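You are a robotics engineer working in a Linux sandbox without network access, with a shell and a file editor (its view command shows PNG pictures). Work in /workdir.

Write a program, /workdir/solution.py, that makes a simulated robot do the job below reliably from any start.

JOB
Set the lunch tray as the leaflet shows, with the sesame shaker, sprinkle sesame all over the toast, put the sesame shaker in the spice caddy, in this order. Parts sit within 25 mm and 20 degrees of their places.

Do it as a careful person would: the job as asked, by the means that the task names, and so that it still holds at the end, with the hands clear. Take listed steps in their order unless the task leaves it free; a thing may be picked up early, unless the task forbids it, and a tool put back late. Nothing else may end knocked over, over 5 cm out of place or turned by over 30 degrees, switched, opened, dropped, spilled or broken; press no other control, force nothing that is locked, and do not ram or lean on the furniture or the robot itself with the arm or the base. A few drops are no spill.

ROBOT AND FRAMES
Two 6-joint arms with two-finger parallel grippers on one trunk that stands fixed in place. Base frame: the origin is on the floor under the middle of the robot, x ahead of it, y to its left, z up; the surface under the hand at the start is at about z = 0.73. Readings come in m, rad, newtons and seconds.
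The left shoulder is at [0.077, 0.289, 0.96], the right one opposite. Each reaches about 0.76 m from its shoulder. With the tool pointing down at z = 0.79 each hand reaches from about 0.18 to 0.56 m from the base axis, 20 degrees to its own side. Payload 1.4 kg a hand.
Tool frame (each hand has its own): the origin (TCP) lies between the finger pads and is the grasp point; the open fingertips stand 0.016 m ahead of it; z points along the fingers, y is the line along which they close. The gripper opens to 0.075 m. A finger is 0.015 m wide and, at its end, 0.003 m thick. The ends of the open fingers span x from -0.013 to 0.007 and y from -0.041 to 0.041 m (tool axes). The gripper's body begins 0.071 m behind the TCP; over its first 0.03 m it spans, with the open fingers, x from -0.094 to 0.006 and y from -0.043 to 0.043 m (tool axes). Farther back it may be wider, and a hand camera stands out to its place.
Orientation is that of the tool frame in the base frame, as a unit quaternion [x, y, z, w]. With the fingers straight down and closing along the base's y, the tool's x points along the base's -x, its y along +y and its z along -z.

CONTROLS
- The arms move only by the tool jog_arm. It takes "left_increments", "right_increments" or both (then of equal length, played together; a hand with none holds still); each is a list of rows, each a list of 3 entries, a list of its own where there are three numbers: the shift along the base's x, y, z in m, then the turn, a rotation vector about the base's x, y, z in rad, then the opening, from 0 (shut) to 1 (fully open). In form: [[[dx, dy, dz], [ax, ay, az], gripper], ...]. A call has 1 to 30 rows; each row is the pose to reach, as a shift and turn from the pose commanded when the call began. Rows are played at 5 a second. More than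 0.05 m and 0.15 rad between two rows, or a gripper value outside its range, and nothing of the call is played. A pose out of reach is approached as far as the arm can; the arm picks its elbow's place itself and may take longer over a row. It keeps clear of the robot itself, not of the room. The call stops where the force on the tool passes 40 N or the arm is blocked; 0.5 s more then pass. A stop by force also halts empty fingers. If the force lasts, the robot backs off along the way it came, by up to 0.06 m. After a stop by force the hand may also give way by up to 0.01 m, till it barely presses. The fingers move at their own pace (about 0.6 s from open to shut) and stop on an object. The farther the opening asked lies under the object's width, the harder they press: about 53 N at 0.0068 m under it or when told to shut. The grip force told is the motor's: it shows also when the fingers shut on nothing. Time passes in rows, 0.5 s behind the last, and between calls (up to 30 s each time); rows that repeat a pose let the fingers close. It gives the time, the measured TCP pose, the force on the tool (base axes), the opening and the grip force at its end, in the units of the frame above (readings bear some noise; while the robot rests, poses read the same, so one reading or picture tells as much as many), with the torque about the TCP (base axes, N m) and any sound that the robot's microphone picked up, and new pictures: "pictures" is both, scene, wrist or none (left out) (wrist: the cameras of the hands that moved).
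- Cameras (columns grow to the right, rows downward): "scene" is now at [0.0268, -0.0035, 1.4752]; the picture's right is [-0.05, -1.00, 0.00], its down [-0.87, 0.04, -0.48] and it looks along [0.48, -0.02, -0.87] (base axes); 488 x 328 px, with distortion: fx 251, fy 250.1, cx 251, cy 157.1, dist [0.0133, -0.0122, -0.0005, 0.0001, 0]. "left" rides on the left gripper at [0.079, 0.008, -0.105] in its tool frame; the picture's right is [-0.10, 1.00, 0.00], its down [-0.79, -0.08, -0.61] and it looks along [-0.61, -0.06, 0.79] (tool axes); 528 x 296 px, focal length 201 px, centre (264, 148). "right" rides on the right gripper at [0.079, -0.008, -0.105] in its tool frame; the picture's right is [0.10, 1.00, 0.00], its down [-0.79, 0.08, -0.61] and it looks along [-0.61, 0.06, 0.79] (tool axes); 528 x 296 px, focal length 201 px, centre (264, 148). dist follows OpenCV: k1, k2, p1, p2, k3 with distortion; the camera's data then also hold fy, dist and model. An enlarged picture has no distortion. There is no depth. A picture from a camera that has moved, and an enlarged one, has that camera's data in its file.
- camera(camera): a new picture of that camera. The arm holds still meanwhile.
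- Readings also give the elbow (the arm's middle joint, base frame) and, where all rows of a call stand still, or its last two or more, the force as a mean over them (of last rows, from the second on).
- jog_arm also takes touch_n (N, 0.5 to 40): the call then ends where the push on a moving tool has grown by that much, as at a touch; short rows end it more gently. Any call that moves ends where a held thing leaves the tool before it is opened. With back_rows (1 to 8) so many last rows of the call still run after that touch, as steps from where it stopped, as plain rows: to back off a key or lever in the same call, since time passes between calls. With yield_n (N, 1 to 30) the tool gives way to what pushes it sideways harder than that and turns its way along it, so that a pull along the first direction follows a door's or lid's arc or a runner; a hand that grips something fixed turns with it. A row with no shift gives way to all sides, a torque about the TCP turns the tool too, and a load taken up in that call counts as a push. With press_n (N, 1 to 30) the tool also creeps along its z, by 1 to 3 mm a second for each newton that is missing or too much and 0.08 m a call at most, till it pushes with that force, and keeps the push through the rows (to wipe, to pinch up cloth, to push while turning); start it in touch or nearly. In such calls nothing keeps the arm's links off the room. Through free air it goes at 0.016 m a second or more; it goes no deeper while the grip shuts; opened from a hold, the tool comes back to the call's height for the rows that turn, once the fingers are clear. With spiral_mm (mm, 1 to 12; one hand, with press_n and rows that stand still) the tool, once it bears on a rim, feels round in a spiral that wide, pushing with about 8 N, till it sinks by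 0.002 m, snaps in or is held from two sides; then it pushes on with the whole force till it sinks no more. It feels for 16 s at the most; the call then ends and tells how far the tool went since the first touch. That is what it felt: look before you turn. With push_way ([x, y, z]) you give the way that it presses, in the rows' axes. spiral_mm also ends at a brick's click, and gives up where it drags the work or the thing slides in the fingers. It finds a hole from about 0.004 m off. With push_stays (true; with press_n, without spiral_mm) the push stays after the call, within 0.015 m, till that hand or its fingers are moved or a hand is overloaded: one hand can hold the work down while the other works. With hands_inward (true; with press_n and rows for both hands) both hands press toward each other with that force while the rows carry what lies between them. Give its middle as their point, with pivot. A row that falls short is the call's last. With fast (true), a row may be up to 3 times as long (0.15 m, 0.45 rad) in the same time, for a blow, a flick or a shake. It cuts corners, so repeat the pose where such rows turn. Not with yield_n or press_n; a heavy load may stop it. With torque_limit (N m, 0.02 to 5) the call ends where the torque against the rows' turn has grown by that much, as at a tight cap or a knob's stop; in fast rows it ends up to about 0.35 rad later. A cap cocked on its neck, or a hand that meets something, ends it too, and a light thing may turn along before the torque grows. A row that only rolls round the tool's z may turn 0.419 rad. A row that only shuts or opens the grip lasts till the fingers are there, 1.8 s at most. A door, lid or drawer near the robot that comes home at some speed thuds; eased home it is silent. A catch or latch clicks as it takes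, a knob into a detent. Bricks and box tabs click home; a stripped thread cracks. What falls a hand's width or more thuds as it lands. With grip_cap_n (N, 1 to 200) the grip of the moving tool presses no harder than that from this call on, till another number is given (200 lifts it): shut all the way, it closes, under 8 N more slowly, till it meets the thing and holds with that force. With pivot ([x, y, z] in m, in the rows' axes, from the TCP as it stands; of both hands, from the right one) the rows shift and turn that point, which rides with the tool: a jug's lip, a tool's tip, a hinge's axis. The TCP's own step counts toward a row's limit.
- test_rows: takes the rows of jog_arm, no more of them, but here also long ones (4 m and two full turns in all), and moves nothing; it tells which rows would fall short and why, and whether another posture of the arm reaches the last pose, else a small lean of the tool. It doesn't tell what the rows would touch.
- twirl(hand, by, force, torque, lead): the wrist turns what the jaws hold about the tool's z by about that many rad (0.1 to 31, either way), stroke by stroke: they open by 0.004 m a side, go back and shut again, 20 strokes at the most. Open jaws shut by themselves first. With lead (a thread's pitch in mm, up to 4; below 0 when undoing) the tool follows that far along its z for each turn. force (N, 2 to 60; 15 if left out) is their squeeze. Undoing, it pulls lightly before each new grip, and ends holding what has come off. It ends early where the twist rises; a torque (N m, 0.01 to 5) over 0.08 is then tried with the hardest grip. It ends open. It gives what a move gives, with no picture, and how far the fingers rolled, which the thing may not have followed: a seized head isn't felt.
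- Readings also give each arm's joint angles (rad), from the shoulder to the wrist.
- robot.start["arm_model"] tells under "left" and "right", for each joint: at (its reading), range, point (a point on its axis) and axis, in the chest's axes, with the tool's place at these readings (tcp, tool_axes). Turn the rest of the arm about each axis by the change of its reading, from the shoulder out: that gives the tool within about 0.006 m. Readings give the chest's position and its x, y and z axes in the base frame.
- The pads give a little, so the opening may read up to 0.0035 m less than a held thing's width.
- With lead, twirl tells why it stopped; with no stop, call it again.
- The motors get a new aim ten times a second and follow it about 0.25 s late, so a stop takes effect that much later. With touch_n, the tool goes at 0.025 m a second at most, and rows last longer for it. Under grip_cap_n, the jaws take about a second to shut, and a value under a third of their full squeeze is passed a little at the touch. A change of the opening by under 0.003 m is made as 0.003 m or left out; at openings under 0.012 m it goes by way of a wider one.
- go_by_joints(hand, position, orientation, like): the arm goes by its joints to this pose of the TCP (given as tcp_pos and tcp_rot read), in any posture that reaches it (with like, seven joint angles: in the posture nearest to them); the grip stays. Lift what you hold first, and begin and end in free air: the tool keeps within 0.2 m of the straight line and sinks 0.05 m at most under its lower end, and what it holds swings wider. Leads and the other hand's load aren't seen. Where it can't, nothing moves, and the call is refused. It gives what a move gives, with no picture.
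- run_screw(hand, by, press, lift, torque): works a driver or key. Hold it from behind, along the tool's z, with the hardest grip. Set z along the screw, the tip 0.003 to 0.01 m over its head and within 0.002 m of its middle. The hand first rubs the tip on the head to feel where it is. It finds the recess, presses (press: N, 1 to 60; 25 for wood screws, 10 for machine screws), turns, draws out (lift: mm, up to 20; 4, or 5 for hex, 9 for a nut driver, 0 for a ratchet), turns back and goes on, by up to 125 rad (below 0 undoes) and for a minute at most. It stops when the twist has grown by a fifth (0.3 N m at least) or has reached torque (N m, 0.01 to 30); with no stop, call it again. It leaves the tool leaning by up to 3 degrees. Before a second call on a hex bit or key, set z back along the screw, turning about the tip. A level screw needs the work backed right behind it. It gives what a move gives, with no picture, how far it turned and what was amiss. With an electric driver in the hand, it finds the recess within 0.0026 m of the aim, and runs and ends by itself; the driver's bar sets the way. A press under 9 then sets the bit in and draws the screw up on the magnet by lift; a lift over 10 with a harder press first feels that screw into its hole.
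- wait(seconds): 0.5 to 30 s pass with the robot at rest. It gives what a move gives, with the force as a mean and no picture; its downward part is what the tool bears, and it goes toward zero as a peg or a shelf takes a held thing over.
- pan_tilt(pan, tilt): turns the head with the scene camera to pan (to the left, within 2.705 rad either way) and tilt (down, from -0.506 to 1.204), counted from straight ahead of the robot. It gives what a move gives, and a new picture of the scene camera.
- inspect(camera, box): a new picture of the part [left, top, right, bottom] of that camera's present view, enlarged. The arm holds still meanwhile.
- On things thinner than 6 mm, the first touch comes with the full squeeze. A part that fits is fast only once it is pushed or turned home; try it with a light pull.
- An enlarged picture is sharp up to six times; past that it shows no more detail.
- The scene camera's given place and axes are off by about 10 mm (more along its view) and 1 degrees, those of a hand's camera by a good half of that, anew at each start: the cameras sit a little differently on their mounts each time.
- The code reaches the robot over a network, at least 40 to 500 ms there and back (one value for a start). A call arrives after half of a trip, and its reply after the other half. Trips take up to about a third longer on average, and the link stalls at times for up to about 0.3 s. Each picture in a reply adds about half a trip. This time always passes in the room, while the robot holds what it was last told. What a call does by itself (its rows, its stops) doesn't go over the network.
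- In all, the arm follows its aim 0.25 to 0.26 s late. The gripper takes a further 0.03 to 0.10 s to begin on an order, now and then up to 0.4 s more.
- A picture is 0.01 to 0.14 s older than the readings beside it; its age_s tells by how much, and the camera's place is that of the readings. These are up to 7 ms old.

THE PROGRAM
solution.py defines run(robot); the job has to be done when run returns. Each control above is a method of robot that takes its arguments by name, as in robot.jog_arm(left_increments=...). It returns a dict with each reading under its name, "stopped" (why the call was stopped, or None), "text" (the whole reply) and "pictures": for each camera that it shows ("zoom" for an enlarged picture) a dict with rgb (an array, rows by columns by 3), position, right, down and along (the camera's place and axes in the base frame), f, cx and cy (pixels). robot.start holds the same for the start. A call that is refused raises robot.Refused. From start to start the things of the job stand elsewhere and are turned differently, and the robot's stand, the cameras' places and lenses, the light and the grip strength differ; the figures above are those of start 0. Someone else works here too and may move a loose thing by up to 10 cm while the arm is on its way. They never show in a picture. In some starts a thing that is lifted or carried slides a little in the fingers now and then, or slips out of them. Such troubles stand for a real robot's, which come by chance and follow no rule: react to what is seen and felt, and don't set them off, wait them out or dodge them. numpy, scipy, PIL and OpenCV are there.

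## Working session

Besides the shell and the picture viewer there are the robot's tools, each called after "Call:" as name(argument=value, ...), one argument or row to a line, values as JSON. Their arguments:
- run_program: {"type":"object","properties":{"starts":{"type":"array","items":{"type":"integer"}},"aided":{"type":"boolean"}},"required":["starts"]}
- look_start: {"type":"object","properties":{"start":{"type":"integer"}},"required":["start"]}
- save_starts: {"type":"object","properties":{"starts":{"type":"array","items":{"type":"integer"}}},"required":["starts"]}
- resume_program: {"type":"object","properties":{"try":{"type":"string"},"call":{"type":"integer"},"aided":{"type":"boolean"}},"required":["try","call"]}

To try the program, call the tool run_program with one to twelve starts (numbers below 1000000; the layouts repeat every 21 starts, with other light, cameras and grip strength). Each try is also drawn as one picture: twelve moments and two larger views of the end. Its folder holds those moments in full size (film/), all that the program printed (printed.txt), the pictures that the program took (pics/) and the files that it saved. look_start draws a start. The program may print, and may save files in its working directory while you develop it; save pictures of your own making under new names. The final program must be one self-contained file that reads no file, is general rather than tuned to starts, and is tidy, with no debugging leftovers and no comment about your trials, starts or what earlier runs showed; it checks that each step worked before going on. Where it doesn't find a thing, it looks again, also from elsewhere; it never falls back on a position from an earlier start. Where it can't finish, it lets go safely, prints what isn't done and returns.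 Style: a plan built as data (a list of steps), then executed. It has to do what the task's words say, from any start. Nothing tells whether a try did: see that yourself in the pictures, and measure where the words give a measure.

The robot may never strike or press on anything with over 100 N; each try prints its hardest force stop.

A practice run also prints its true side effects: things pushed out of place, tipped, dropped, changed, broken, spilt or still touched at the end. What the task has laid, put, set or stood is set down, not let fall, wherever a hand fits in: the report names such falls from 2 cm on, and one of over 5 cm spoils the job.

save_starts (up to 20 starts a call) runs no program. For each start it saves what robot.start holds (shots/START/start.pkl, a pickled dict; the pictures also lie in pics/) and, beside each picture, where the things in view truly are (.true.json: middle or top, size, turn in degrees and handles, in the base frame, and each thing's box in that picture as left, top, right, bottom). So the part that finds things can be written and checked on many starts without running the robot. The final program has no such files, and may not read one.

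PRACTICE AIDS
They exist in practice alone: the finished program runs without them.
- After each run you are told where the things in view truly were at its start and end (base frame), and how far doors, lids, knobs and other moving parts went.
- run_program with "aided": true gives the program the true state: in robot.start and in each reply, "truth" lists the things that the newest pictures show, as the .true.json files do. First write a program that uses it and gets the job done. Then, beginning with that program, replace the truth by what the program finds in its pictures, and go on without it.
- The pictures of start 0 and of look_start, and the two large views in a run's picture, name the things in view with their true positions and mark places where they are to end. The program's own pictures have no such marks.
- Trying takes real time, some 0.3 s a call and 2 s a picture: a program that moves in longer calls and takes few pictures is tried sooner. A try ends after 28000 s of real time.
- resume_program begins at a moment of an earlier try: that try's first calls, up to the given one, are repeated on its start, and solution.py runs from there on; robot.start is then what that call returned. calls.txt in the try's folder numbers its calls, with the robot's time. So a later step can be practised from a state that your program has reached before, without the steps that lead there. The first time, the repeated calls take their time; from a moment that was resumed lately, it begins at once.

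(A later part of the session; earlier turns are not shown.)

View /tmp/a.png

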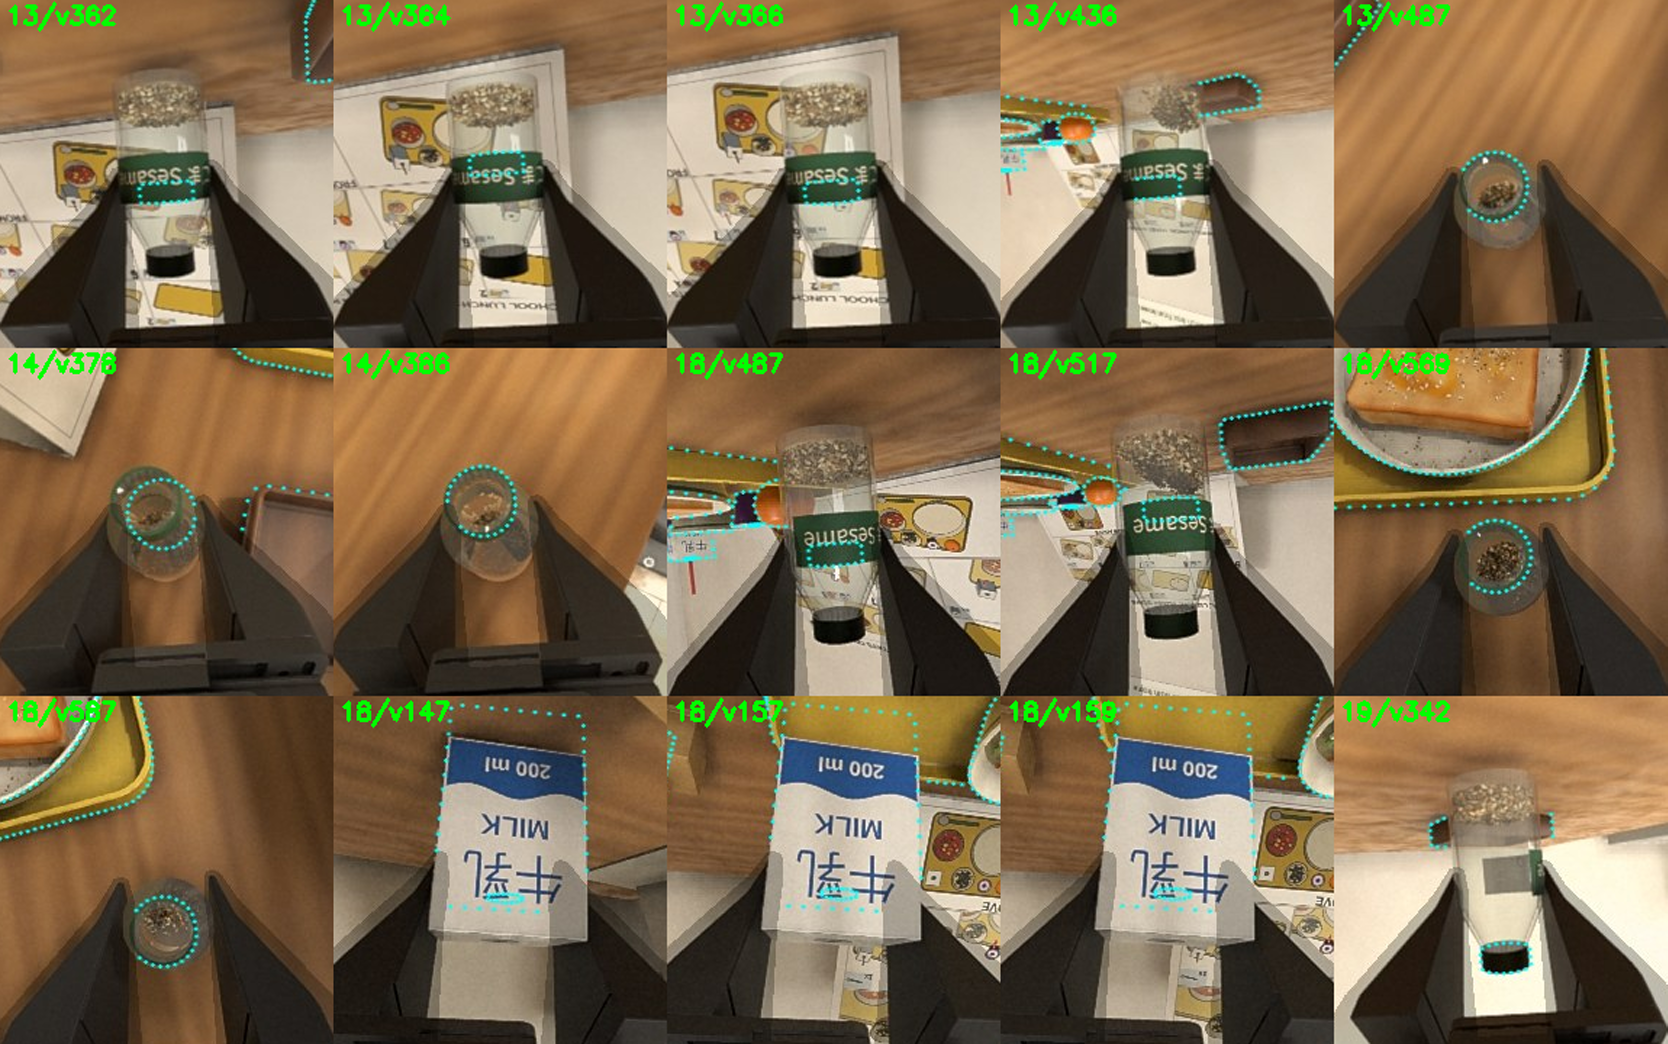

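```bash
cd /workdir; wc -l src/*; cat tools/build.sh; cat src/a_base.py src/b_things.py
```

```text
   140 src/a_base.py
   232 src/b_things.py
   356 src/c_vision.py
    91 src/d_arm.py
   159 src/e_motion.py
   419 src/f_plan.py
   284 src/g_world.py
   455 src/h_job.py
  2136 total
#!/bin/bash
# usage: build.sh [extra dev file ...]  -> solution.py
cd /workdir; cat src/*.py "$@" > solution.py; python3 -m py_compile solution.py && wc -l solution.py
"""Sets a school lunch tray as its leaflet shows, sprinkles sesame on the toast, stows the shaker."""
from itertools import chain as concatenated
from itertools import product
from operator import itemgetter
from typing import Callable, NamedTuple

import cv2
import numpy as np
from scipy.linalg import block_diag
from scipy.optimize import differential_evolution, least_squares
from scipy.spatial.transform import Rotation

# ---------------------------------------------------------------- geometry

TABLE = 0.73
TABLE_LOW, TABLE_HIGH = np.array([0.15, -0.74]), np.array([0.88, 0.62])
UP = np.array([0.0, 0.0, 1.0])
DOWN = np.diag([-1.0, 1.0, -1.0])
SIDE = {"left": 1.0, "right": -1.0}


class Trouble(Exception):
    """Something isn't as expected; the step has to start again from a fresh look."""


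class Slip(Trouble):
    """The thing that is named has left the fingers."""

    def __str__(self):
        return f"the {self.args[0]} slipped out of the fingers"


def turn(vector):
    return Rotation.from_rotvec(vector).as_matrix()


def rotvec(matrix):
    return Rotation.from_matrix(matrix).as_rotvec()


def about(axis, angle):
    """Rotation matrices about the x (0), y (1) or z (2) axis, for one angle or an array of them."""
    angle = np.asarray(angle, float)
    m = np.zeros(angle.shape + (3, 3))
    i, j = (axis + 1) % 3, (axis + 2) % 3
    m[..., axis, axis] = 1.0
    m[..., i, i] = m[..., j, j] = np.cos(angle)
    m[..., j, i] = np.sin(angle)
    m[..., i, j] = -np.sin(angle)
    return m


def frame(position=(0.0, 0.0, 0.0), rotation=np.eye(3)):
    """Homogeneous transforms, for one pose or arrays of them."""
    position, rotation = np.asarray(position, float), np.asarray(rotation, float)
    m = np.zeros(np.broadcast_shapes(position.shape[:-1], rotation.shape[:-2]) + (4, 4))
    m[..., :3, :3], m[..., :3, 3], m[..., 3, 3] = rotation, position, 1.0
    return m


def inverse(pose):
    back = np.swapaxes(pose[..., :3, :3], -1, -2)
    return frame(-(back @ pose[..., :3, 3:])[..., 0], back)


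def apply(pose, points):
    return np.asarray(points) @ np.swapaxes(pose[..., :3, :3], -1, -2) + (
        pose[..., None, :3, 3] if pose.ndim > 2 else pose[:3, 3])


def shifted(pose, vector):
    return frame(pose[..., :3, 3] + vector, pose[..., :3, :3])


def nudged(pose, twist):
    """The pose shifted by twist[:3] and turned about its own origin by twist[3:] (base axes)."""
    return frame(pose[:3, 3] + twist[:3], turn(twist[3:]) @ pose[:3, :3])


def gap(start, end):
    """The twist that nudges start onto end."""
    return np.r_[end[:3, 3] - start[:3, 3], rotvec(end[:3, :3] @ start[:3, :3].T)]


def yaw_of(pose):
    return np.arctan2(pose[1, 0], pose[0, 0])


def tilt_of(pose):
    return np.arccos(np.clip(pose[..., 2, 2], -1, 1))


def upright(pose):
    """The pose turned the shortest way till its z is vertical."""
    axis = np.cross(pose[:3, 2], UP)
    return nudged(pose, np.r_[0, 0, 0, axis * tilt_of(pose) / max(np.linalg.norm(axis), 1e-9)])


def looseness(shift, rise, tilt, spin, lever=(0.0, 0.0, 0.0)):
    """The covariance of a pose that may shift, and turn about a point at that lever from its origin."""
    carry = np.eye(6)
    carry[:3, 3:] = np.cross(np.eye(3), lever)
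    return carry @ np.diag(np.maximum([shift, shift, rise, tilt, tilt, spin], 1e-5) ** 2) @ carry.T


def wrap(angle, period=2 * np.pi):
    return (angle + period / 2) % period - period / 2


def unit(vector):
    return vector / np.linalg.norm(vector, axis=-1, keepdims=True)


def ramp(value, low, high):
    return np.clip((value - low) / (high - low), 0.0, 1.0)


def circle(radius, z, count=72, x=0.0):
    a = np.arange(count) * 2 * np.pi / count
    return np.c_[x + radius * np.cos(a), radius * np.sin(a), np.full(count, z)]


def lathe(*profile):
    return np.vstack([circle(radius, z) for radius, z in profile])


def oblong(half_x, half_y, corner, z, x=0.0):
    """Points round a rectangle with rounded corners."""
    a = np.linspace(0, np.pi / 2, 7)
    arc = np.c_[half_x - corner + corner * np.cos(a), half_y - corner + corner * np.sin(a)]
    t = np.linspace(0, 1, 6, endpoint=False)
    quarter = np.vstack([arc, np.c_[t * (half_x - corner), np.full(6, half_y)],
                         np.c_[np.full(6, half_x), t * (half_y - corner)]])
    flat = np.vstack([quarter * sign for sign in ((1, 1), (-1, 1), (-1, -1), (1, -1))])
    return np.c_[flat[:, 0] + x, flat[:, 1], np.full(len(flat), z)]


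def grid(xs, ys, zs):
    return np.stack(np.meshgrid(xs, ys, zs), -1).reshape(-1, 3).astype(float)


# ---------------------------------------------------------------- the things

TRAY_FLOOR = 0.004
CADDY_FLOOR = 0.005
HANDLE_X = -0.020
MILK_TOP = 0.072
HOLE_RADIUS = 0.00375
STRAW_RADIUS = 0.0028
SEAT = 0.003


class Shape:
    """What a thing looks like, in its own frame (origin under its middle).

    outlines: (colour, points) whose convex hull is seen as an edge of that colour.
    probes:   (colour, weight, points at one height) that tell it from everything else.
    period:   the turn after which it looks the same; None for round things.
    body:     points round all of it, where its outlines leave something out.
    """

    def __init__(self, outlines, probes, period=None, needs=0.5, hides=True, body=None):
        self.outlines, self.probes, self.period, self.needs, self.hides = outlines, probes, period, needs, hides
        self.points = np.vstack([points for _, points in outlines]) if body is None else body


def disc(radius, z):
    return lathe(*[(r, z) for r in np.linspace(0.2, 1, 5) * radius])


def line(x0, x1, y, z):
    return grid(np.linspace(x0, x1, 40), np.atleast_1d(y), [z])


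def carton(top):
    return np.vstack([oblong(0.027, 0.027, 0.001, z) for z in (0.0, top)])


BOTTLE = lathe((0.021, 0.0), (0.021, 0.053), (0.0118, 0.078), (0.0118, 0.086))
COLLAR = lathe((0.0118, 0.078), (0.0118, 0.086))
CUP = lathe((0.026, 0.0335), (0.018, 0.0))
TUBE = lathe((STRAW_RADIUS, 0.0), (STRAW_RADIUS, 0.125))

SHAPES = {
    "tray": Shape(
        [("yellow", np.vstack([oblong(0.180, 0.140, 0.028, 0.016), oblong(0.178, 0.138, 0.026, 0.0)]))],
        [("yellow", 1.0, oblong(0.174, 0.134, 0.02, 0.016)), ("yellow", -1.0, oblong(0.190, 0.150, 0.03, 0.016))],
        np.pi, needs=0.4, hides=False),
    "leaflet": Shape(
        [("pale", np.vstack([grid([-0.21, 0.21], [0.0], [0.0]), grid([-0.21, 0.21], [0.12], [0.265])]))],
        [("pale", 0.5, line(-0.2, 0.2, 0.008, 0.0)), ("pale", -0.5, line(-0.2, 0.2, -0.008, 0.0)),
         ("pale", 0.5, grid([-0.203, 0.203], [0.02], [0.044])), ("pale", -0.5, grid([-0.218, 0.218], [0.02], [0.044]))],
        2 * np.pi),
    "plate": Shape(
        [("pale", lathe((0.094, 0.020), (0.0933, 0.017)))],
        [("pale", 1.0, circle(0.090, 0.020)), ("pale", -1.0, circle(0.104, 0.012))], needs=0.45),
    "toast": Shape(
        [("crumb", oblong(0.061, 0.056, 0.012, 0.020))],
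        [("pale", -1.0, oblong(0.056, 0.051, 0.008, 0.020)), ("pale", 1.0, oblong(0.067, 0.062, 0.040, 0.018))],
        np.pi, needs=0.3, hides=False),
    "bowl": Shape(
        [("pale", lathe((0.056, 0.057), (0.049, 0.020), (0.032, 0.0)))],
        [("pale", 0.5, circle(0.054, 0.057)), ("red", 0.5, disc(0.036, 0.042)), ("pale", -0.5, circle(0.066, 0.05))]),
    "salad": Shape(
        [("pale", lathe((0.044, 0.035), (0.0345, 0.005)))],
        [("pale", 1.0, circle(0.041, 0.035)), ("pale", -0.8, circle(0.053, 0.03)), ("red", -1.0, disc(0.03, 0.035)),
         ("blue", -3.0, disc(0.035, 0.035))]),
    "milk": Shape(
        [("carton", carton(MILK_TOP)), ("blue", circle(0.008, 0.072))],
        [("blue", 0.6, circle(0.006, 0.072)), ("blue", -2.0, lathe((0.012, 0.072), (0.018, 0.072))),
         ("pale", 0.2, circle(0.014, 0.072)), ("pale", 0.3, oblong(0.024, 0.024, 0.001, 0.072)),
         ("pale", -0.3, oblong(0.031, 0.031, 0.001, 0.072))],
        np.pi / 2),
    "mandarin": Shape(
        [("orange", lathe((0.012, 0.039), (0.0205, 0.0353), (0.0246, 0.0295), (0.027, 0.020), (0.0246, 0.0105),
                          (0.0205, 0.0047), (0.012, 0.0)))],
        [("orange", 1.0, lathe((0.015, 0.022), (0.021, 0.022))), ("orange", -1.0, circle(0.036, 0.022))]),
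    "jelly": Shape(
        [("cup", CUP), ("purple", circle(0.0085, 0.0335))],
        [("purple", 0.4, disc(0.006, 0.034)), ("pale", 0.3, circle(0.013, 0.034)), ("purple", -0.3, circle(0.013, 0.034)),
         ("purple", 0.3, circle(0.0195, 0.034))]),
    "spoon": Shape(
        [("green", np.vstack([oblong(0.0545, 0.006, 0.004, z, HANDLE_X) for z in (0.001, 0.007)])),
         ("pale", circle(0.016, 0.007) * [1.25, 1, 1] + [0.0555, 0, 0])],
        [("green", 0.7, line(-0.07, 0.03, 0.0, 0.005)), ("green", -0.7, line(-0.07, 0.03, [-0.014, 0.014], 0.005)),
         ("pale", 0.3, disc(0.012, 0.005) + [0.056, 0, 0])],
        2 * np.pi, hides=False),
    "straw": Shape(
        [("red", TUBE)],
        [probe for z in (0.036, 0.046, 0.07, 0.09, 0.112, 0.121)
         for probe in (("red", 1 / 6, circle(0.0005, z)), ("red", -1 / 6, circle(0.011, z)))]
        + [("red", -0.2, circle(0.0005, z)) for z in (0.012, 0.022, 0.132, 0.14)],
        needs=0.4),
    "shaker": Shape(
        [("collar", COLLAR)],
        [("moss", 1.0, circle(0.0108, 0.082)), ("moss", -1.2, circle(0.019, 0.084)), ("moss", -0.7, circle(0.003, 0.085))],
        needs=0.35, body=BOTTLE),
    "caddy": Shape(
        [("walnut", np.vstack([oblong(0.050, 0.040, 0.006, z) for z in (0.0, 0.021)]))],
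        [("walnut", 0.8, oblong(0.046, 0.036, 0.006, 0.012)), ("walnut", 0.2, oblong(0.030, 0.022, 0.006, 0.012)),
         ("walnut", -1.0, oblong(0.058, 0.048, 0.010, 0.012))],
        np.pi, needs=0.4),
}


class Solid(NamedTuple):
    """An upright prism with rounded corners, in its thing's frame; with a wall, only its rim."""
    half_x: float
    half_y: float
    corner: float
    top: float
    wall: float = 0.0
    x: float = 0.0
    y: float = 0.0


def cylinder(radius, top):
    return [Solid(radius, radius, radius, top)]


SOLIDS = {
    "tray": [Solid(0.180, 0.140, 0.028, TRAY_FLOOR), Solid(0.180, 0.140, 0.028, 0.016, wall=0.007)],
    "leaflet": [Solid(0.215, 0.1, 0.0, 0.09 * (k + 1), y=0.095 + 0.02 * k) for k in range(3)],
    "plate": cylinder(0.094, 0.020),
    "toast": [Solid(0.063, 0.060, 0.012, 0.022)],
    "bowl": cylinder(0.056, 0.057),
    "salad": cylinder(0.044, 0.036),
    "milk": [Solid(0.027, 0.027, 0.001, 0.072)],
    "mandarin": cylinder(0.027, 0.040),
    "jelly": cylinder(0.026, 0.034),
    "spoon": [Solid(0.0755, 0.007, 0.004, 0.008), Solid(0.020, 0.016, 0.016, 0.008, x=0.0555)],
    "rest": [Solid(0.006, 0.016, 0.0, 0.005, x=x) for x in (-0.040, 0.025)],
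    "straw": cylinder(0.007, 0.125),
    "holder": cylinder(0.028, 0.030),
    "shaker": cylinder(0.021, 0.086),
    "caddy": [Solid(0.050, 0.040, 0.008, CADDY_FLOOR), Solid(0.050, 0.040, 0.008, 0.022, wall=0.006)],
    "robot": [Solid(0.16, 0.44, 0.0, 0.13)],
}


HULLS = {
    "straw": grid([0.0], [0.0], [0.0, 0.03, 0.06]),
    "shaker": np.vstack([circle(0.021, 0.0, 8), circle(0.021, 0.058, 8), circle(0.012, 0.086, 4)]),
}


class Hold(NamedTuple):
    """How a thing is gripped: at one of some points of its own frame, with the fingers closing along its y."""
    points: list
    depth: float            # how far the fingertips reach past that point
    width: float
    opening: float
    force: float
    spins: int              # the turns about its axis that leave it the same
    flare: float = 0.0      # how far the gripped wall leans outward
    leans: tuple = (0.0,)   # how far the fingers may lean against the gripped faces
    askew: tuple = ((0, 0, 0),)  # turns by which the open fingers may miss the faces; shutting, they turn the thing
    speed: float = 0.03     # metres per row while it is carried
    sag: float = 0.08       # how far it may have tipped in the fingers since it was last seen
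    slide: float = 0.012    # how much lower it may come to hang and still be held
    frail: bool = False     # whether the first touch of a shutting grip would crush it


HOLDS = {
    "tray": Hold([(x, 0.1375, 0.016) for x in np.array([0, -1, 1, -2, 2, -3, 3]) * 0.015], 0.008, 0.004, 0.018, 200, 2,
                 flare=0.12),
    "plate": Hold([(0, 0.0925, 0.020)], 0.012, 0.003, 0.020, 200, 36, flare=0.3, speed=0.02),
    "bowl": Hold([(0, 0.0545, 0.057)], 0.013, 0.003, 0.020, 200, 24, flare=0.19, speed=0.016),
    "salad": Hold([(0, 0.0415, 0.035)], 0.012, 0.003, 0.019, 200, 24, flare=0.3, speed=0.02,
                  askew=((0, 0, 0), (-0.45, 0, 0), (-0.6, 0, 0), (-0.75, 0, 0))),
    "milk": Hold([(0, 0, 0.050)], 0.014, 0.054, 0.075, 8, 4, slide=0.034,
                 askew=((0, 0, 0), (0, 0, 0.22), (0, 0, -0.22))),
    "mandarin": Hold([(0, 0, 0.021)], 0.011, 0.054, 0.072, 6, 24, slide=0.018),
    "jelly": Hold([(0, 0, 0.032)], 0.013, 0.052, 0.070, 6, 24, slide=0.018),
    "spoon": Hold([(x, 0, 0.004) for x in (-0.005, -0.018, -0.060)], 0.004, 0.012, 0.026, 25, 1, slide=0.024,
                  leans=tuple(np.linspace(-0.72, 0.72, 13))),
    "straw": Hold([(0, 0, 0.108), (0, 0, 0.094)], 0.012, 0.006, 0.026, 200, 24, slide=0.028, frail=True),
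    "shaker": Hold([(0, 0, 0.052)], 0.014, 0.042, 0.066, 200, 24, sag=0.01, slide=0.034),
}


class Fall(NamedTuple):
    """A tall thing that may topple. Lying, it is handled as a thing of its own, whose x runs to the top."""
    radius: float
    length: float
    looks: list  # (colour, what a pixel counts without and with it, points whose convex hull shows it)
    grips: list  # where it may be taken, from its foot

    @property
    def lying(self):
        return frame([-self.length / 2, 0, self.radius], about(1, np.pi / 2))


FALLS = {
    "milk": Fall(0.027, MILK_TOP, [("carton", (-0.7, 1.0), carton(MILK_TOP)), ("blue", (-0.1, 0.7), carton(0.02))],
                 [0.046, 0.036, 0.026]),
    "straw": Fall(0.003, 0.125, [("red", (-0.4, 1.0), TUBE)], [0.078, 0.072, 0.066, 0.098, 0.115]),
    "jelly": Fall(0.022, 0.034, [("cup", (-0.7, 1.0), CUP), ("pale", (-0.05, 0.7), circle(0.026, 0.0335))], [0.031]),
    "shaker": Fall(0.021, 0.086, [("glass", (-0.7, 1.0), BOTTLE), ("moss", (-0.2, 1.5), COLLAR)],
                   [0.050, 0.038, 0.026, 0.014]),
}


def fallen(name):
    return "fallen " + name


def describe_fallen(name, fall):
    half, radius, hold = fall.length / 2, fall.radius, HOLDS[name]
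    SHAPES[fallen(name)] = Shape([(colour, apply(fall.lying, points)) for colour, _, points in fall.looks], [],
                                 2 * np.pi, hides=False)
    SOLIDS[fallen(name)] = [Solid(half, radius, radius / 3, 2 * radius)]
    hold = hold._replace(points=[(x - half, 0, radius * height) for x in fall.grips for height in (1.0, 1.3)],
                         opening=min(hold.opening, hold.width + 0.018), spins=1, leans=(0.0, 0.3, -0.3), sag=0.05)
    if name == "straw":
        hold = hold._replace(points=hold.points[::2], depth=0.0045, opening=0.018, spins=2, leans=(0.0,))
    HOLDS[fallen(name)] = hold


for item in FALLS.items():
    describe_fallen(*item)


def riders(name, poses):
    """What lies on the named thing or sticks in it."""
    return [rider for rider, carrier, within in (("toast", "plate", 0.05), ("straw", "milk", 0.028)) if carrier == name
            and rider in poses and name in poses and np.linalg.norm((poses[rider] - poses[name])[:2, 3]) < within]


def without(poses, name):
    """All things but one and its riders."""
    return {other: pose for other, pose in poses.items() if other not in (name, *riders(name, poses))}
```

```bash
cd /workdir; cat src/c_vision.py
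```

```text
# ---------------------------------------------------------------- pictures

TRAY_HUE = np.array([1.0, 0.81, 0.29])
MAP_CELL = 0.005
NEAR = 0.13  # edges that are nearer to a camera are measured in steps of more than a pixel


class View:
    """A picture with its pinhole camera; the camera's frame has x right, y down and z along."""

    def __init__(self, picture, gains=(1.0, 1.0, 1.0), pose=None):
        self.rgb = np.minimum(picture["rgb"] * np.float32(gains), 255)
        self.given = frame(picture["position"], Rotation.from_matrix(
            np.c_[picture["right"], picture["down"], picture["along"]]).as_matrix())
        self.pose = self.given if pose is None else pose
        self.f, self.centre = picture["f"], np.array([picture["cx"], picture["cy"]]) - 0.5
        self.size = np.array(self.rgb.shape[1::-1])
        self.blocked = np.zeros(self.rgb.shape[:2], np.float32)
        self.layers = {}

    def local(self, points):
        return (np.asarray(points) - self.pose[:3, 3]) @ self.pose[:3, :3]

    def project(self, points):
        p = self.local(points)
        return self.f * p[..., :2] / np.maximum(p[..., 2:], 1e-3) + self.centre

    def rays(self, pixels):
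        p = (np.asarray(pixels, float) - self.centre) / self.f
        return unit(np.concatenate([p, np.ones_like(p[..., :1])], -1) @ self.pose[:3, :3].T)

    def on_level(self, pixels, z):
        rays = self.rays(pixels)
        return self.pose[:3, 3] + rays * ((z - self.pose[2, 3]) / rays[..., 2:])

    def mask(self, points, margin=0):
        """Where the convex hull of the points lies in the picture."""
        mask = np.zeros(self.rgb.shape[:2], np.uint8)
        points = points[self.local(points)[:, 2] > 0.01]
        if len(points) > 2:
            hull = cv2.convexHull(np.round(self.project(points)).astype(np.int32))
            cv2.fillConvexPoly(mask, hull, 1)
            if margin:
                cv2.polylines(mask, [hull], True, 1, 2 * margin)
        return mask.astype(np.float32)

    def block(self, points, margin=3):
        self.blocked = np.maximum(self.blocked, self.mask(points, margin))

    def layer(self, colour):
        """How much each pixel is of that colour, from 0 to 1."""
        if not self.layers:
            r, g, b = np.moveaxis(cv2.GaussianBlur(self.rgb, (0, 0), 0.6) + 3.0, -1, 0)
            gr, br = g / r, b / r
            wood = (abs(gr - 0.70) < 0.05) & (abs(br - 0.42) < 0.08)
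            hue = (g - b) / np.maximum(r - b, 1)
            level, tint = (np.median(r[wood]), np.median(hue[wood])) if wood.mean() > 0.02 else (150.0, 0.49)
            m = self.layers
            m["blue"] = ramp(br, 0.85, 1.1) * ramp(b / g, 1.06, 1.22) * ramp(b, 30, 50)
            m["purple"] = ramp(b / g, 1.12, 1.35) * ramp(gr, 0.95, 0.82) * ramp(br, 0.7, 0.9)
            m["green"] = ramp(gr, 0.92, 1.2) * ramp(g / b, 1.1, 1.25)
            m["pale"] = ramp(br, 0.53, 0.72) * ramp(r / level, 0.4, 0.55) * ramp(gr, 0.72, 0.8) * (1 - m["green"])
            m["yellow"] = ramp(gr - br, 0.37, 0.47) * ramp(gr, 0.70, 0.75) * ramp(gr, 1.1, 1.02)
            glare = ramp(r, 225, 250)
            m["orange"] = ramp(gr - 0.1 * glare, 0.63, 0.56) * ramp(br - 0.1 * glare, 0.32, 0.22) * ramp(gr - br, 0.17, 0.25)
            m["red"] = ramp(gr, 0.56, 0.42) * ramp(gr - br, 0.27, 0.19) * ramp(br, 0.7, 0.55)
            m["rosy"] = ramp(gr, 0.78, 0.62)
            m["walnut"] = ramp(tint - hue, 0.015, 0.075) * ramp(r / level, 1.1, 0.9) * ramp(gr, 0.45, 0.52) * ramp(br, 0.7, 0.6)
            m["moss"] = ramp(gr, 0.8, 1.05) * ramp(g / b, 1.1, 1.25) * ramp(r / level, 0.85, 0.6)
            m["collar"] = np.max([m["green"], m["moss"], ramp(np.maximum(r, g) / level, 0.25, 0.15)], 0)
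            m["glass"] = ramp(br + 1.2 * gr, 1.44, 1.64) * ramp(r, 250, 220)
            m["crumb"] = 1 - m["pale"]
            m["carton"] = np.minimum(m["pale"] + m["blue"], 1)
            m["cup"] = np.minimum(m["pale"] + m["purple"], 1)
        return self.layers[colour]

    def plan_view(self, image, z, corner, shape, cell):
        """The image as it would lie on the level z: rows along the base's y, columns along its x."""
        k = np.array([[self.f, 0, self.centre[0]], [0, self.f, self.centre[1]], [0, 0, 1]])
        plane = np.c_[[cell, 0, 0], [0, cell, 0], np.r_[corner, z] - self.pose[:3, 3]]
        return cv2.warpPerspective(image, k @ self.pose[:3, :3].T @ plane, tuple(shape),
                                   flags=cv2.INTER_LINEAR | cv2.WARP_INVERSE_MAP)


def sample(image, pixels, outside=0.0):
    pixels = np.asarray(pixels, np.float32)
    flat = pixels.reshape(-1, pixels.shape[-2], 2)
    values = cv2.remap(image, flat, None, cv2.INTER_LINEAR, borderValue=outside)
    return values.reshape(pixels.shape[:-1] + image.shape[2:])


def stitch(tiles):
    """One picture from enlarged parts of one camera's view."""
    f = tiles[0]["f"]
    spans = np.array([np.array([-t["cx"], -t["cy"], t["rgb"].shape[1] - t["cx"], t["rgb"].shape[0] - t["cy"]])
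                      * f / t["f"] for t in tiles])
    low = spans[:, :2].min(0)
    size = (spans[:, 2:].max(0) - low).astype(int)
    rgb = np.zeros((size[1], size[0], 3), np.uint8)
    for t in tiles:
        k = f / t["f"]
        move = np.array([[k, 0, k * (0.5 - t["cx"]) - low[0] - 0.5], [0, k, k * (0.5 - t["cy"]) - low[1] - 0.5]])
        cv2.warpAffine(t["rgb"], move, tuple(size), rgb, cv2.INTER_LINEAR, cv2.BORDER_TRANSPARENT)
    return dict(tiles[0], rgb=rgb, f=f, cx=-low[0], cy=-low[1])


def white_balance(picture):
    """Gains that give the tray its usual hue."""
    rgb = picture["rgb"].reshape(-1, 3).astype(float) + 1
    hue = rgb / rgb[:, :1]
    tray = (hue[:, 1] - hue[:, 2] > 0.44) & (abs(hue[:, 1] - 0.81) < 0.1) & (rgb[:, 0] > 100) & (rgb[:, 0] < 250)
    return TRAY_HUE / np.median(hue[tray], 0) if tray.sum() > 500 else np.ones(3)


def table_top(view, known):
    """The known map of the table with what a view adds to it: rows along the base's y, columns along its x."""
    bare = np.uint8((view.layer("glass") < 0.05) & (view.blocked == 0))
    bare = cv2.morphologyEx(bare, cv2.MORPH_OPEN, np.ones((int(view.f / 20),) * 2))
    edges, _ = cv2.findContours(bare, cv2.RETR_EXTERNAL, cv2.CHAIN_APPROX_SIMPLE)
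    wood = cv2.fillPoly(np.zeros_like(bare), [max(edges, key=cv2.contourArea)], 1)
    plan = view.plan_view(wood, TABLE, TABLE_LOW, ((TABLE_HIGH - TABLE_LOW) / MAP_CELL).astype(int), MAP_CELL)
    inland = cv2.dilate(cv2.erode(plan, np.ones((21, 21))), np.ones((17, 17)))  # without the legs and the edge
    top = np.maximum(inland, known).astype(np.float32)
    return cv2.fillConvexPoly(top, cv2.convexHull(cv2.findNonZero(top)), 1) if top.any() else top


def on_table(top, points):
    return sample(top, (points[..., :2] - TABLE_LOW) / MAP_CELL) > 0.5


def specks(plan):
    """Where a picture of the toast shows small spots that are darker or bluer than what is round them."""
    smooth = cv2.GaussianBlur(plan, (0, 0), 0.8)
    ground = cv2.medianBlur(np.clip(smooth, 0, 255).astype(np.uint8), 13).astype(np.float32)
    contrast = np.maximum(ground[..., 0] - smooth[..., 0], smooth[..., 2] - ground[..., 2]) / (ground[..., 0] + 10)
    return np.argwhere((contrast > 0.1) & (contrast == cv2.dilate(contrast, np.ones((3, 3)))))[:, ::-1]


def sticks_out(view, milk):
    """Whether a straw is seen to stand in the milk's hole."""
    leans = np.linspace(-0.2, 0.2, 17)
    ways = grid(leans, leans, [1.0])[:, None] * np.linspace(0.008, 0.045, 12)[:, None]
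    return sample(view.layer("rosy"), view.project(apply(milk, ways + MILK_TOP * UP))).mean(1).max() > 0.55


def detect(view, name, low, high, z, yaws=None):
    """How well the best upright pose of a thing with its middle between two corners matches, and that pose."""
    shape = SHAPES[name]
    radius = max(np.linalg.norm(points[:, :2], axis=1).max() for _, _, points in shape.probes)
    cell = 0.005 if radius > 0.15 else 0.0025
    reach = int(radius / cell) + 2
    corner = np.asarray(low) - reach * cell
    size = ((np.asarray(high) - low) / cell).astype(int) + 2 * reach + 1
    free = 1 - view.blocked
    plans = [[view.plan_view(image, z + points[0, 2], corner, size, cell) for image in (view.layer(colour) * free, free)]
             for colour, _, points in shape.probes]
    if yaws is None:
        yaws = [0.0] if shape.period is None else np.arange(0, shape.period, 2.0 / reach)
    best = (-np.inf, None)
    for yaw in yaws:
        total = 0.0
        for (plan, shown), (_, weight, points) in zip(plans, shape.probes):
            cells = np.round(points @ about(2, yaw).T / cell).astype(int) + reach
            kernel = np.zeros((2 * reach + 1,) * 2, np.float32)
            np.add.at(kernel, (cells[:, 1], cells[:, 0]), 1 / len(points))
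            match, share = (cv2.matchTemplate(image, kernel, cv2.TM_CCORR) for image in (plan, shown))
            total = total + weight * match / np.maximum(0.8 * share + 0.2, 0.6 if weight > 0 else 0.0)
        _, score, _, at = cv2.minMaxLoc(total)
        if score > best[0]:
            best = (score, frame(np.r_[low + np.array(at) * cell, z], about(2, yaw)))
    return best


def outline(view, points, spacing=5.0, most=70):
    """Points on the seen edge of a convex body, with their outward directions in the picture."""
    points = points[view.local(points)[:, 2] > 0.02]
    if len(points) < 3:
        return np.zeros((0, 3)), np.zeros((0, 2))
    pixels = view.project(points)
    ring = cv2.convexHull(pixels.astype(np.float32), returnPoints=False).ravel()
    ahead = np.roll(ring, -1)
    steps = pixels[ahead] - pixels[ring]
    lengths = np.linalg.norm(steps, axis=1) + 1e-9
    ends = np.cumsum(lengths)
    along = np.linspace(0, ends[-1], int(np.clip(ends[-1] / spacing, 16, 1500)), endpoint=False)
    k = np.searchsorted(ends, along, "right")
    share = 1 - (ends[k] - along) / lengths[k]
    found = points[ring[k]] + share[:, None] * (points[ahead[k]] - points[ring[k]])
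    normals = steps[k] @ [[0, -1], [1, 0]] / lengths[k, None]
    pixels = view.project(found)
    inside = np.flatnonzero(np.all((pixels > 4) & (pixels < view.size - 5), 1))
    inside = inside[::len(inside) // most + 1]
    return found[inside], normals[inside]


def visible_edges(view, poses, names):
    """(name, colour, points, normals) of each outline, without what the robot or a nearer thing hides."""
    edges, hidden = [], view.blocked
    order = sorted(poses, key=lambda n: np.inf if n == "tray" else np.linalg.norm(
        apply(poses[n], SHAPES[n].points).mean(0) - view.pose[:3, 3]))
    for name in order:
        for colour, points in SHAPES[name].outlines if name in names else []:
            found, normals = outline(view, apply(poses[name], points))
            if len(found):
                free = sample(hidden, view.project(found)) < 0.5
                if free.sum() > 3:
                    edges.append((name, colour, found[free], normals[free]))
        if SHAPES[name].hides:
            hidden = np.maximum(hidden, view.mask(apply(poses[name], SHAPES[name].points), 2))
    return edges


def find_edges(view, colour, points, normals, reach):
    """How far out along each normal the colour ends (pixels), and how clearly."""
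    steps = np.arange(-reach - 3, reach + 3.1, 0.5)
    pixels = view.project(points)
    profile = sample(view.layer(colour), pixels[:, None] + steps[:, None] * normals[:, None])
    drop = (profile[:, 1:-11] + profile[:, 3:-9] - profile[:, 9:-3] - profile[:, 11:-1]) / 2
    k = np.argmax(drop * np.exp(-0.5 * (steps[6:-6] / reach) ** 2), 1)
    offset, clarity = steps[6:-6][k], drop[np.arange(len(k)), k]
    fine = np.arange(-3, 3.1, 0.5)
    rgb = sample(view.rgb, pixels[:, None] + (offset[:, None] + fine)[..., None] * normals[:, None])
    change = rgb[:, -3:].mean(1) - rgb[:, :3].mean(1)
    slope = np.maximum(np.einsum("nkc,nc->nk", np.diff(rgb, axis=1), change), 0) ** 2
    offset = offset + slope @ (fine[1:] - 0.25) / (slope.sum(1) + 1e-9)
    return offset, clarity * (sample(view.blocked, pixels + offset[:, None] * normals, 1.0) < 0.5)


def align(view, poses, span):
    """Turns the view's camera by up to span (rad) so that the known things lie on their edges."""
    edges = visible_edges(view, poses, [n for n in poses if n != "leaflet"])
    steps = np.linspace(-span, span, 2 * int(span / 0.012) + 1)
    turns = grid(steps, steps, steps[::3] - steps[::3].mean())
    matrices, score = turn(turns), -2.0 * np.sum((turns / span) ** 2, 1)
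    for _, colour, points, normals in edges:
        p = view.local(points[::2]) @ matrices
        pixels = view.f * p[..., :2] / np.maximum(p[..., 2:], 1e-3) + view.centre
        layer = cv2.GaussianBlur(view.layer(colour), (0, 0), 1.5)
        seen = sample(view.blocked, pixels, 1.0) < 0.5
        score += (seen * (sample(layer, pixels - 3 * normals[::2]) - sample(layer, pixels + 3 * normals[::2]))).sum(1)
    view.pose = view.pose @ frame(rotation=matrices[np.argmax(score)])


def slid(view, name, pose, tool):
    """The pose of a held thing that suits a view best, where it may have slid down and swung between the fingers."""
    drops = np.arange(-0.012, HOLDS[name].slide + 0.008, 0.001)
    best = (-np.inf, pose)
    for swing in np.linspace(-0.48, 0.48, 17):
        swung = tool @ frame(rotation=about(1, swing)) @ inverse(tool) @ pose
        score = -0.12 * ramp(abs(swing), 0.0, 0.03) - 0.2 * abs(swing) - 0.04 * ramp(abs(drops), 0.0, 0.005)
        for colour, points in SHAPES[name].outlines:
            found, normals = outline(view, apply(swung, points), 2.0, 100)
            if len(found):
                pixels, layer = view.project(found - drops[:, None, None] * UP), view.layer(colour)
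                contrast = sample(layer, pixels - 2 * normals) - sample(layer, pixels + 2 * normals)
                score += np.mean((sample(view.blocked, pixels, 1.0) < 0.5) * (contrast - 0.1), 1)
        if score.max() > best[0]:
            best = (score.max(), shifted(swung, -drops[np.argmax(score)] * UP))
    return best[1]


def fit(view, poses, spreads, camera=None, reaches=(8, 5, 3, 2, 2)):
    """Moves the things, and the camera if it has a prior, till the outlines lie on the picture's edges.

    spreads gives, for each thing to use, how far its pose may be off (the covariance of a twist);
    camera is (expected pose, 6 x 6 covariance). Returns the new poses, the share of each outline that
    was found and the number of its points in view, and the information that the picture gave on the camera.
    """
    poses, first, names = dict(poses), dict(poses), list(spreads)
    column = {name: 6 + 6 * k for k, name in enumerate(names)}
    size = 6 + 6 * len(names)
    prior = block_diag(np.zeros((6, 6)), *[np.linalg.inv(spreads[name]) for name in names])
    expected, trust = (view.pose, np.eye(6) * 1e14) if camera is None else (camera[0], np.linalg.inv(camera[1]))
    for reach in reaches:
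        blocks, seen = [], {name: np.zeros(2) for name in names}
        for name, colour, points, normals in visible_edges(view, poses, names):
            p = view.local(points)
            scale = np.clip(NEAR / p[:, 2:], 1, 3)
            offset, clarity = find_edges(view, colour, points, normals * scale, reach)
            seen[name] += np.sum((clarity > 0.25) & (abs(offset) < 1.5)), len(points)
            pull = np.c_[normals, -np.sum(normals * p[:, :2], 1) / p[:, 2]] @ view.pose[:3, :3].T
            pull *= view.f / p[:, 2:] / scale
            rows = np.zeros((len(points), size))
            rows[:, :6] = -np.c_[pull, np.cross(points - view.pose[:3, 3], pull)]
            rows[:, column[name]:column[name] + 6] = np.c_[pull, np.cross(points - poses[name][:3, 3], pull)]
            blocks.append((rows, offset, ramp(clarity, 0.15, 0.45)))
        back = prior @ np.concatenate([np.zeros(6)] + [gap(poses[n], first[n]) for n in names])
        step = np.zeros(size)
        for tolerance in (reach, reach / 2, reach / 3, reach / 4):
            normal, right = prior.copy(), back.copy()
            for rows, offset, weight in blocks:
                weight = weight / (1 + ((offset - rows @ step) / max(tolerance, 0.7)) ** 2) ** 2
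                mean, share = weight @ rows, 1 / (weight.sum() + 10.0)  # blur widens a whole outline alike
                normal += rows.T @ (rows * weight[:, None]) - share * np.outer(mean, mean)
                right += rows.T @ (offset * weight) - share * mean * (weight @ offset)
            shown = normal[:6, :6] - normal[:6, 6:] @ np.linalg.solve(normal[6:, 6:], normal[6:, :6])
            normal[:6, :6] += trust
            right[:6] += trust @ gap(view.pose, expected)
            step = np.linalg.solve(normal, right)
        view.pose = nudged(view.pose, step[:6])
        for name in names:
            poses[name] = nudged(poses[name], step[column[name]:column[name] + 6])
    return poses, {name: (hits / max(count, 1), count) for name, (hits, count) in seen.items()}, shown



# ---------------------------------------------------------------- things that have fallen

def evidence(view, name, poses, top):
    """For each of a thing's looks, how much each pixel tells for it or against it; known things tell nothing."""
    def masks(names, margin):
        return [view.mask(apply(poses[other], SHAPES[other].points), margin) for other in names if other in poses]

    beyond = ~on_table(top, view.on_level(np.indices(view.size).T, TABLE))
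    margin = int(view.f / 250) + 1
    known = np.max([view.blocked, beyond, *masks(set(SHAPES) - {"tray", "caddy", "plate", "toast"}, margin)], 0)
    china = np.clip(sum(masks(["plate"], margin)) - sum(masks(["toast"], 0)), 0, 1)
    return [np.interp(view.layer(colour), (0, 1), weights) * (1 - known) * (1 - china * (colour not in ("red", "blue", "moss")))
            for colour, weights, _ in FALLS[name].looks]


def likely_points(view, name, poses, top):
    """The points of the table where a view shows most of a thing's colour, and little of it round about."""
    size = view.f * FALLS[name].length / np.linalg.norm(view.pose[:3, 3] - view.on_level(view.centre, TABLE))
    shown = np.maximum(evidence(view, name, poses, top), 0).sum(0)
    blobs = cv2.GaussianBlur(shown, (0, 0), size / 4) - cv2.GaussianBlur(shown, (0, 0), size / 2)
    peaks = np.argwhere(blobs == cv2.dilate(blobs, np.ones((int(size), int(size)))))
    return view.on_level(peaks[np.argsort(-blobs[tuple(peaks.T)])[:3], ::-1], TABLE + FALLS[name].radius)


def best_pose(views, name, point, poses, top):
    """How well a thing near a point matches some views, about 1 at best, and in which pose, lying or not."""
    fall = FALLS[name]
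    sights = [(view, image * (np.linalg.norm(point - view.pose[:3, 3]) / view.f) ** 2, points[::4])
              for view in views for image, (_, _, points) in zip(evidence(view, name, poses, top), fall.looks)]

    def pose_of(x):
        rotation = about(2, x[3]) @ about(1, x[4])
        foot = point[:2] + x[:2] - rotation[:2, 2] * fall.length / 2
        return frame(np.r_[foot, TABLE + x[2] - np.min(sights[0][2] @ rotation[2])], rotation)

    def misfit(x):
        pose, area = pose_of(x), 0.0
        for view, image, points in sights:
            hull = cv2.convexHull(np.round(view.project(apply(pose, points))).astype(np.int32))
            (u0, v0), (u1, v1) = np.clip([hull.min((0, 1)), hull.max((0, 1)) + 1], 0, view.size)
            if u1 > u0 and v1 > v0:
                mask = cv2.fillConvexPoly(np.zeros((v1 - v0, u1 - u0), np.float32), hull - [u0, v0], 1)
                area += np.sum(image[v0:v1, u0:u1] * mask)
        return x[2] - area / (2 * fall.radius * fall.length * len(views))

    bounds = [(-0.05, 0.05), (-0.05, 0.05), (0.0, 0.04), (-4.0, 4.0), (0.0, 2.2)]
    result = differential_evolution(misfit, bounds, strategy="rand1bin", maxiter=150, popsize=12, tol=0.005,
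                                    mutation=(0.3, 0.8), recombination=0.9, seed=0, polish=False)
    return -result.fun, pose_of(result.x)
```

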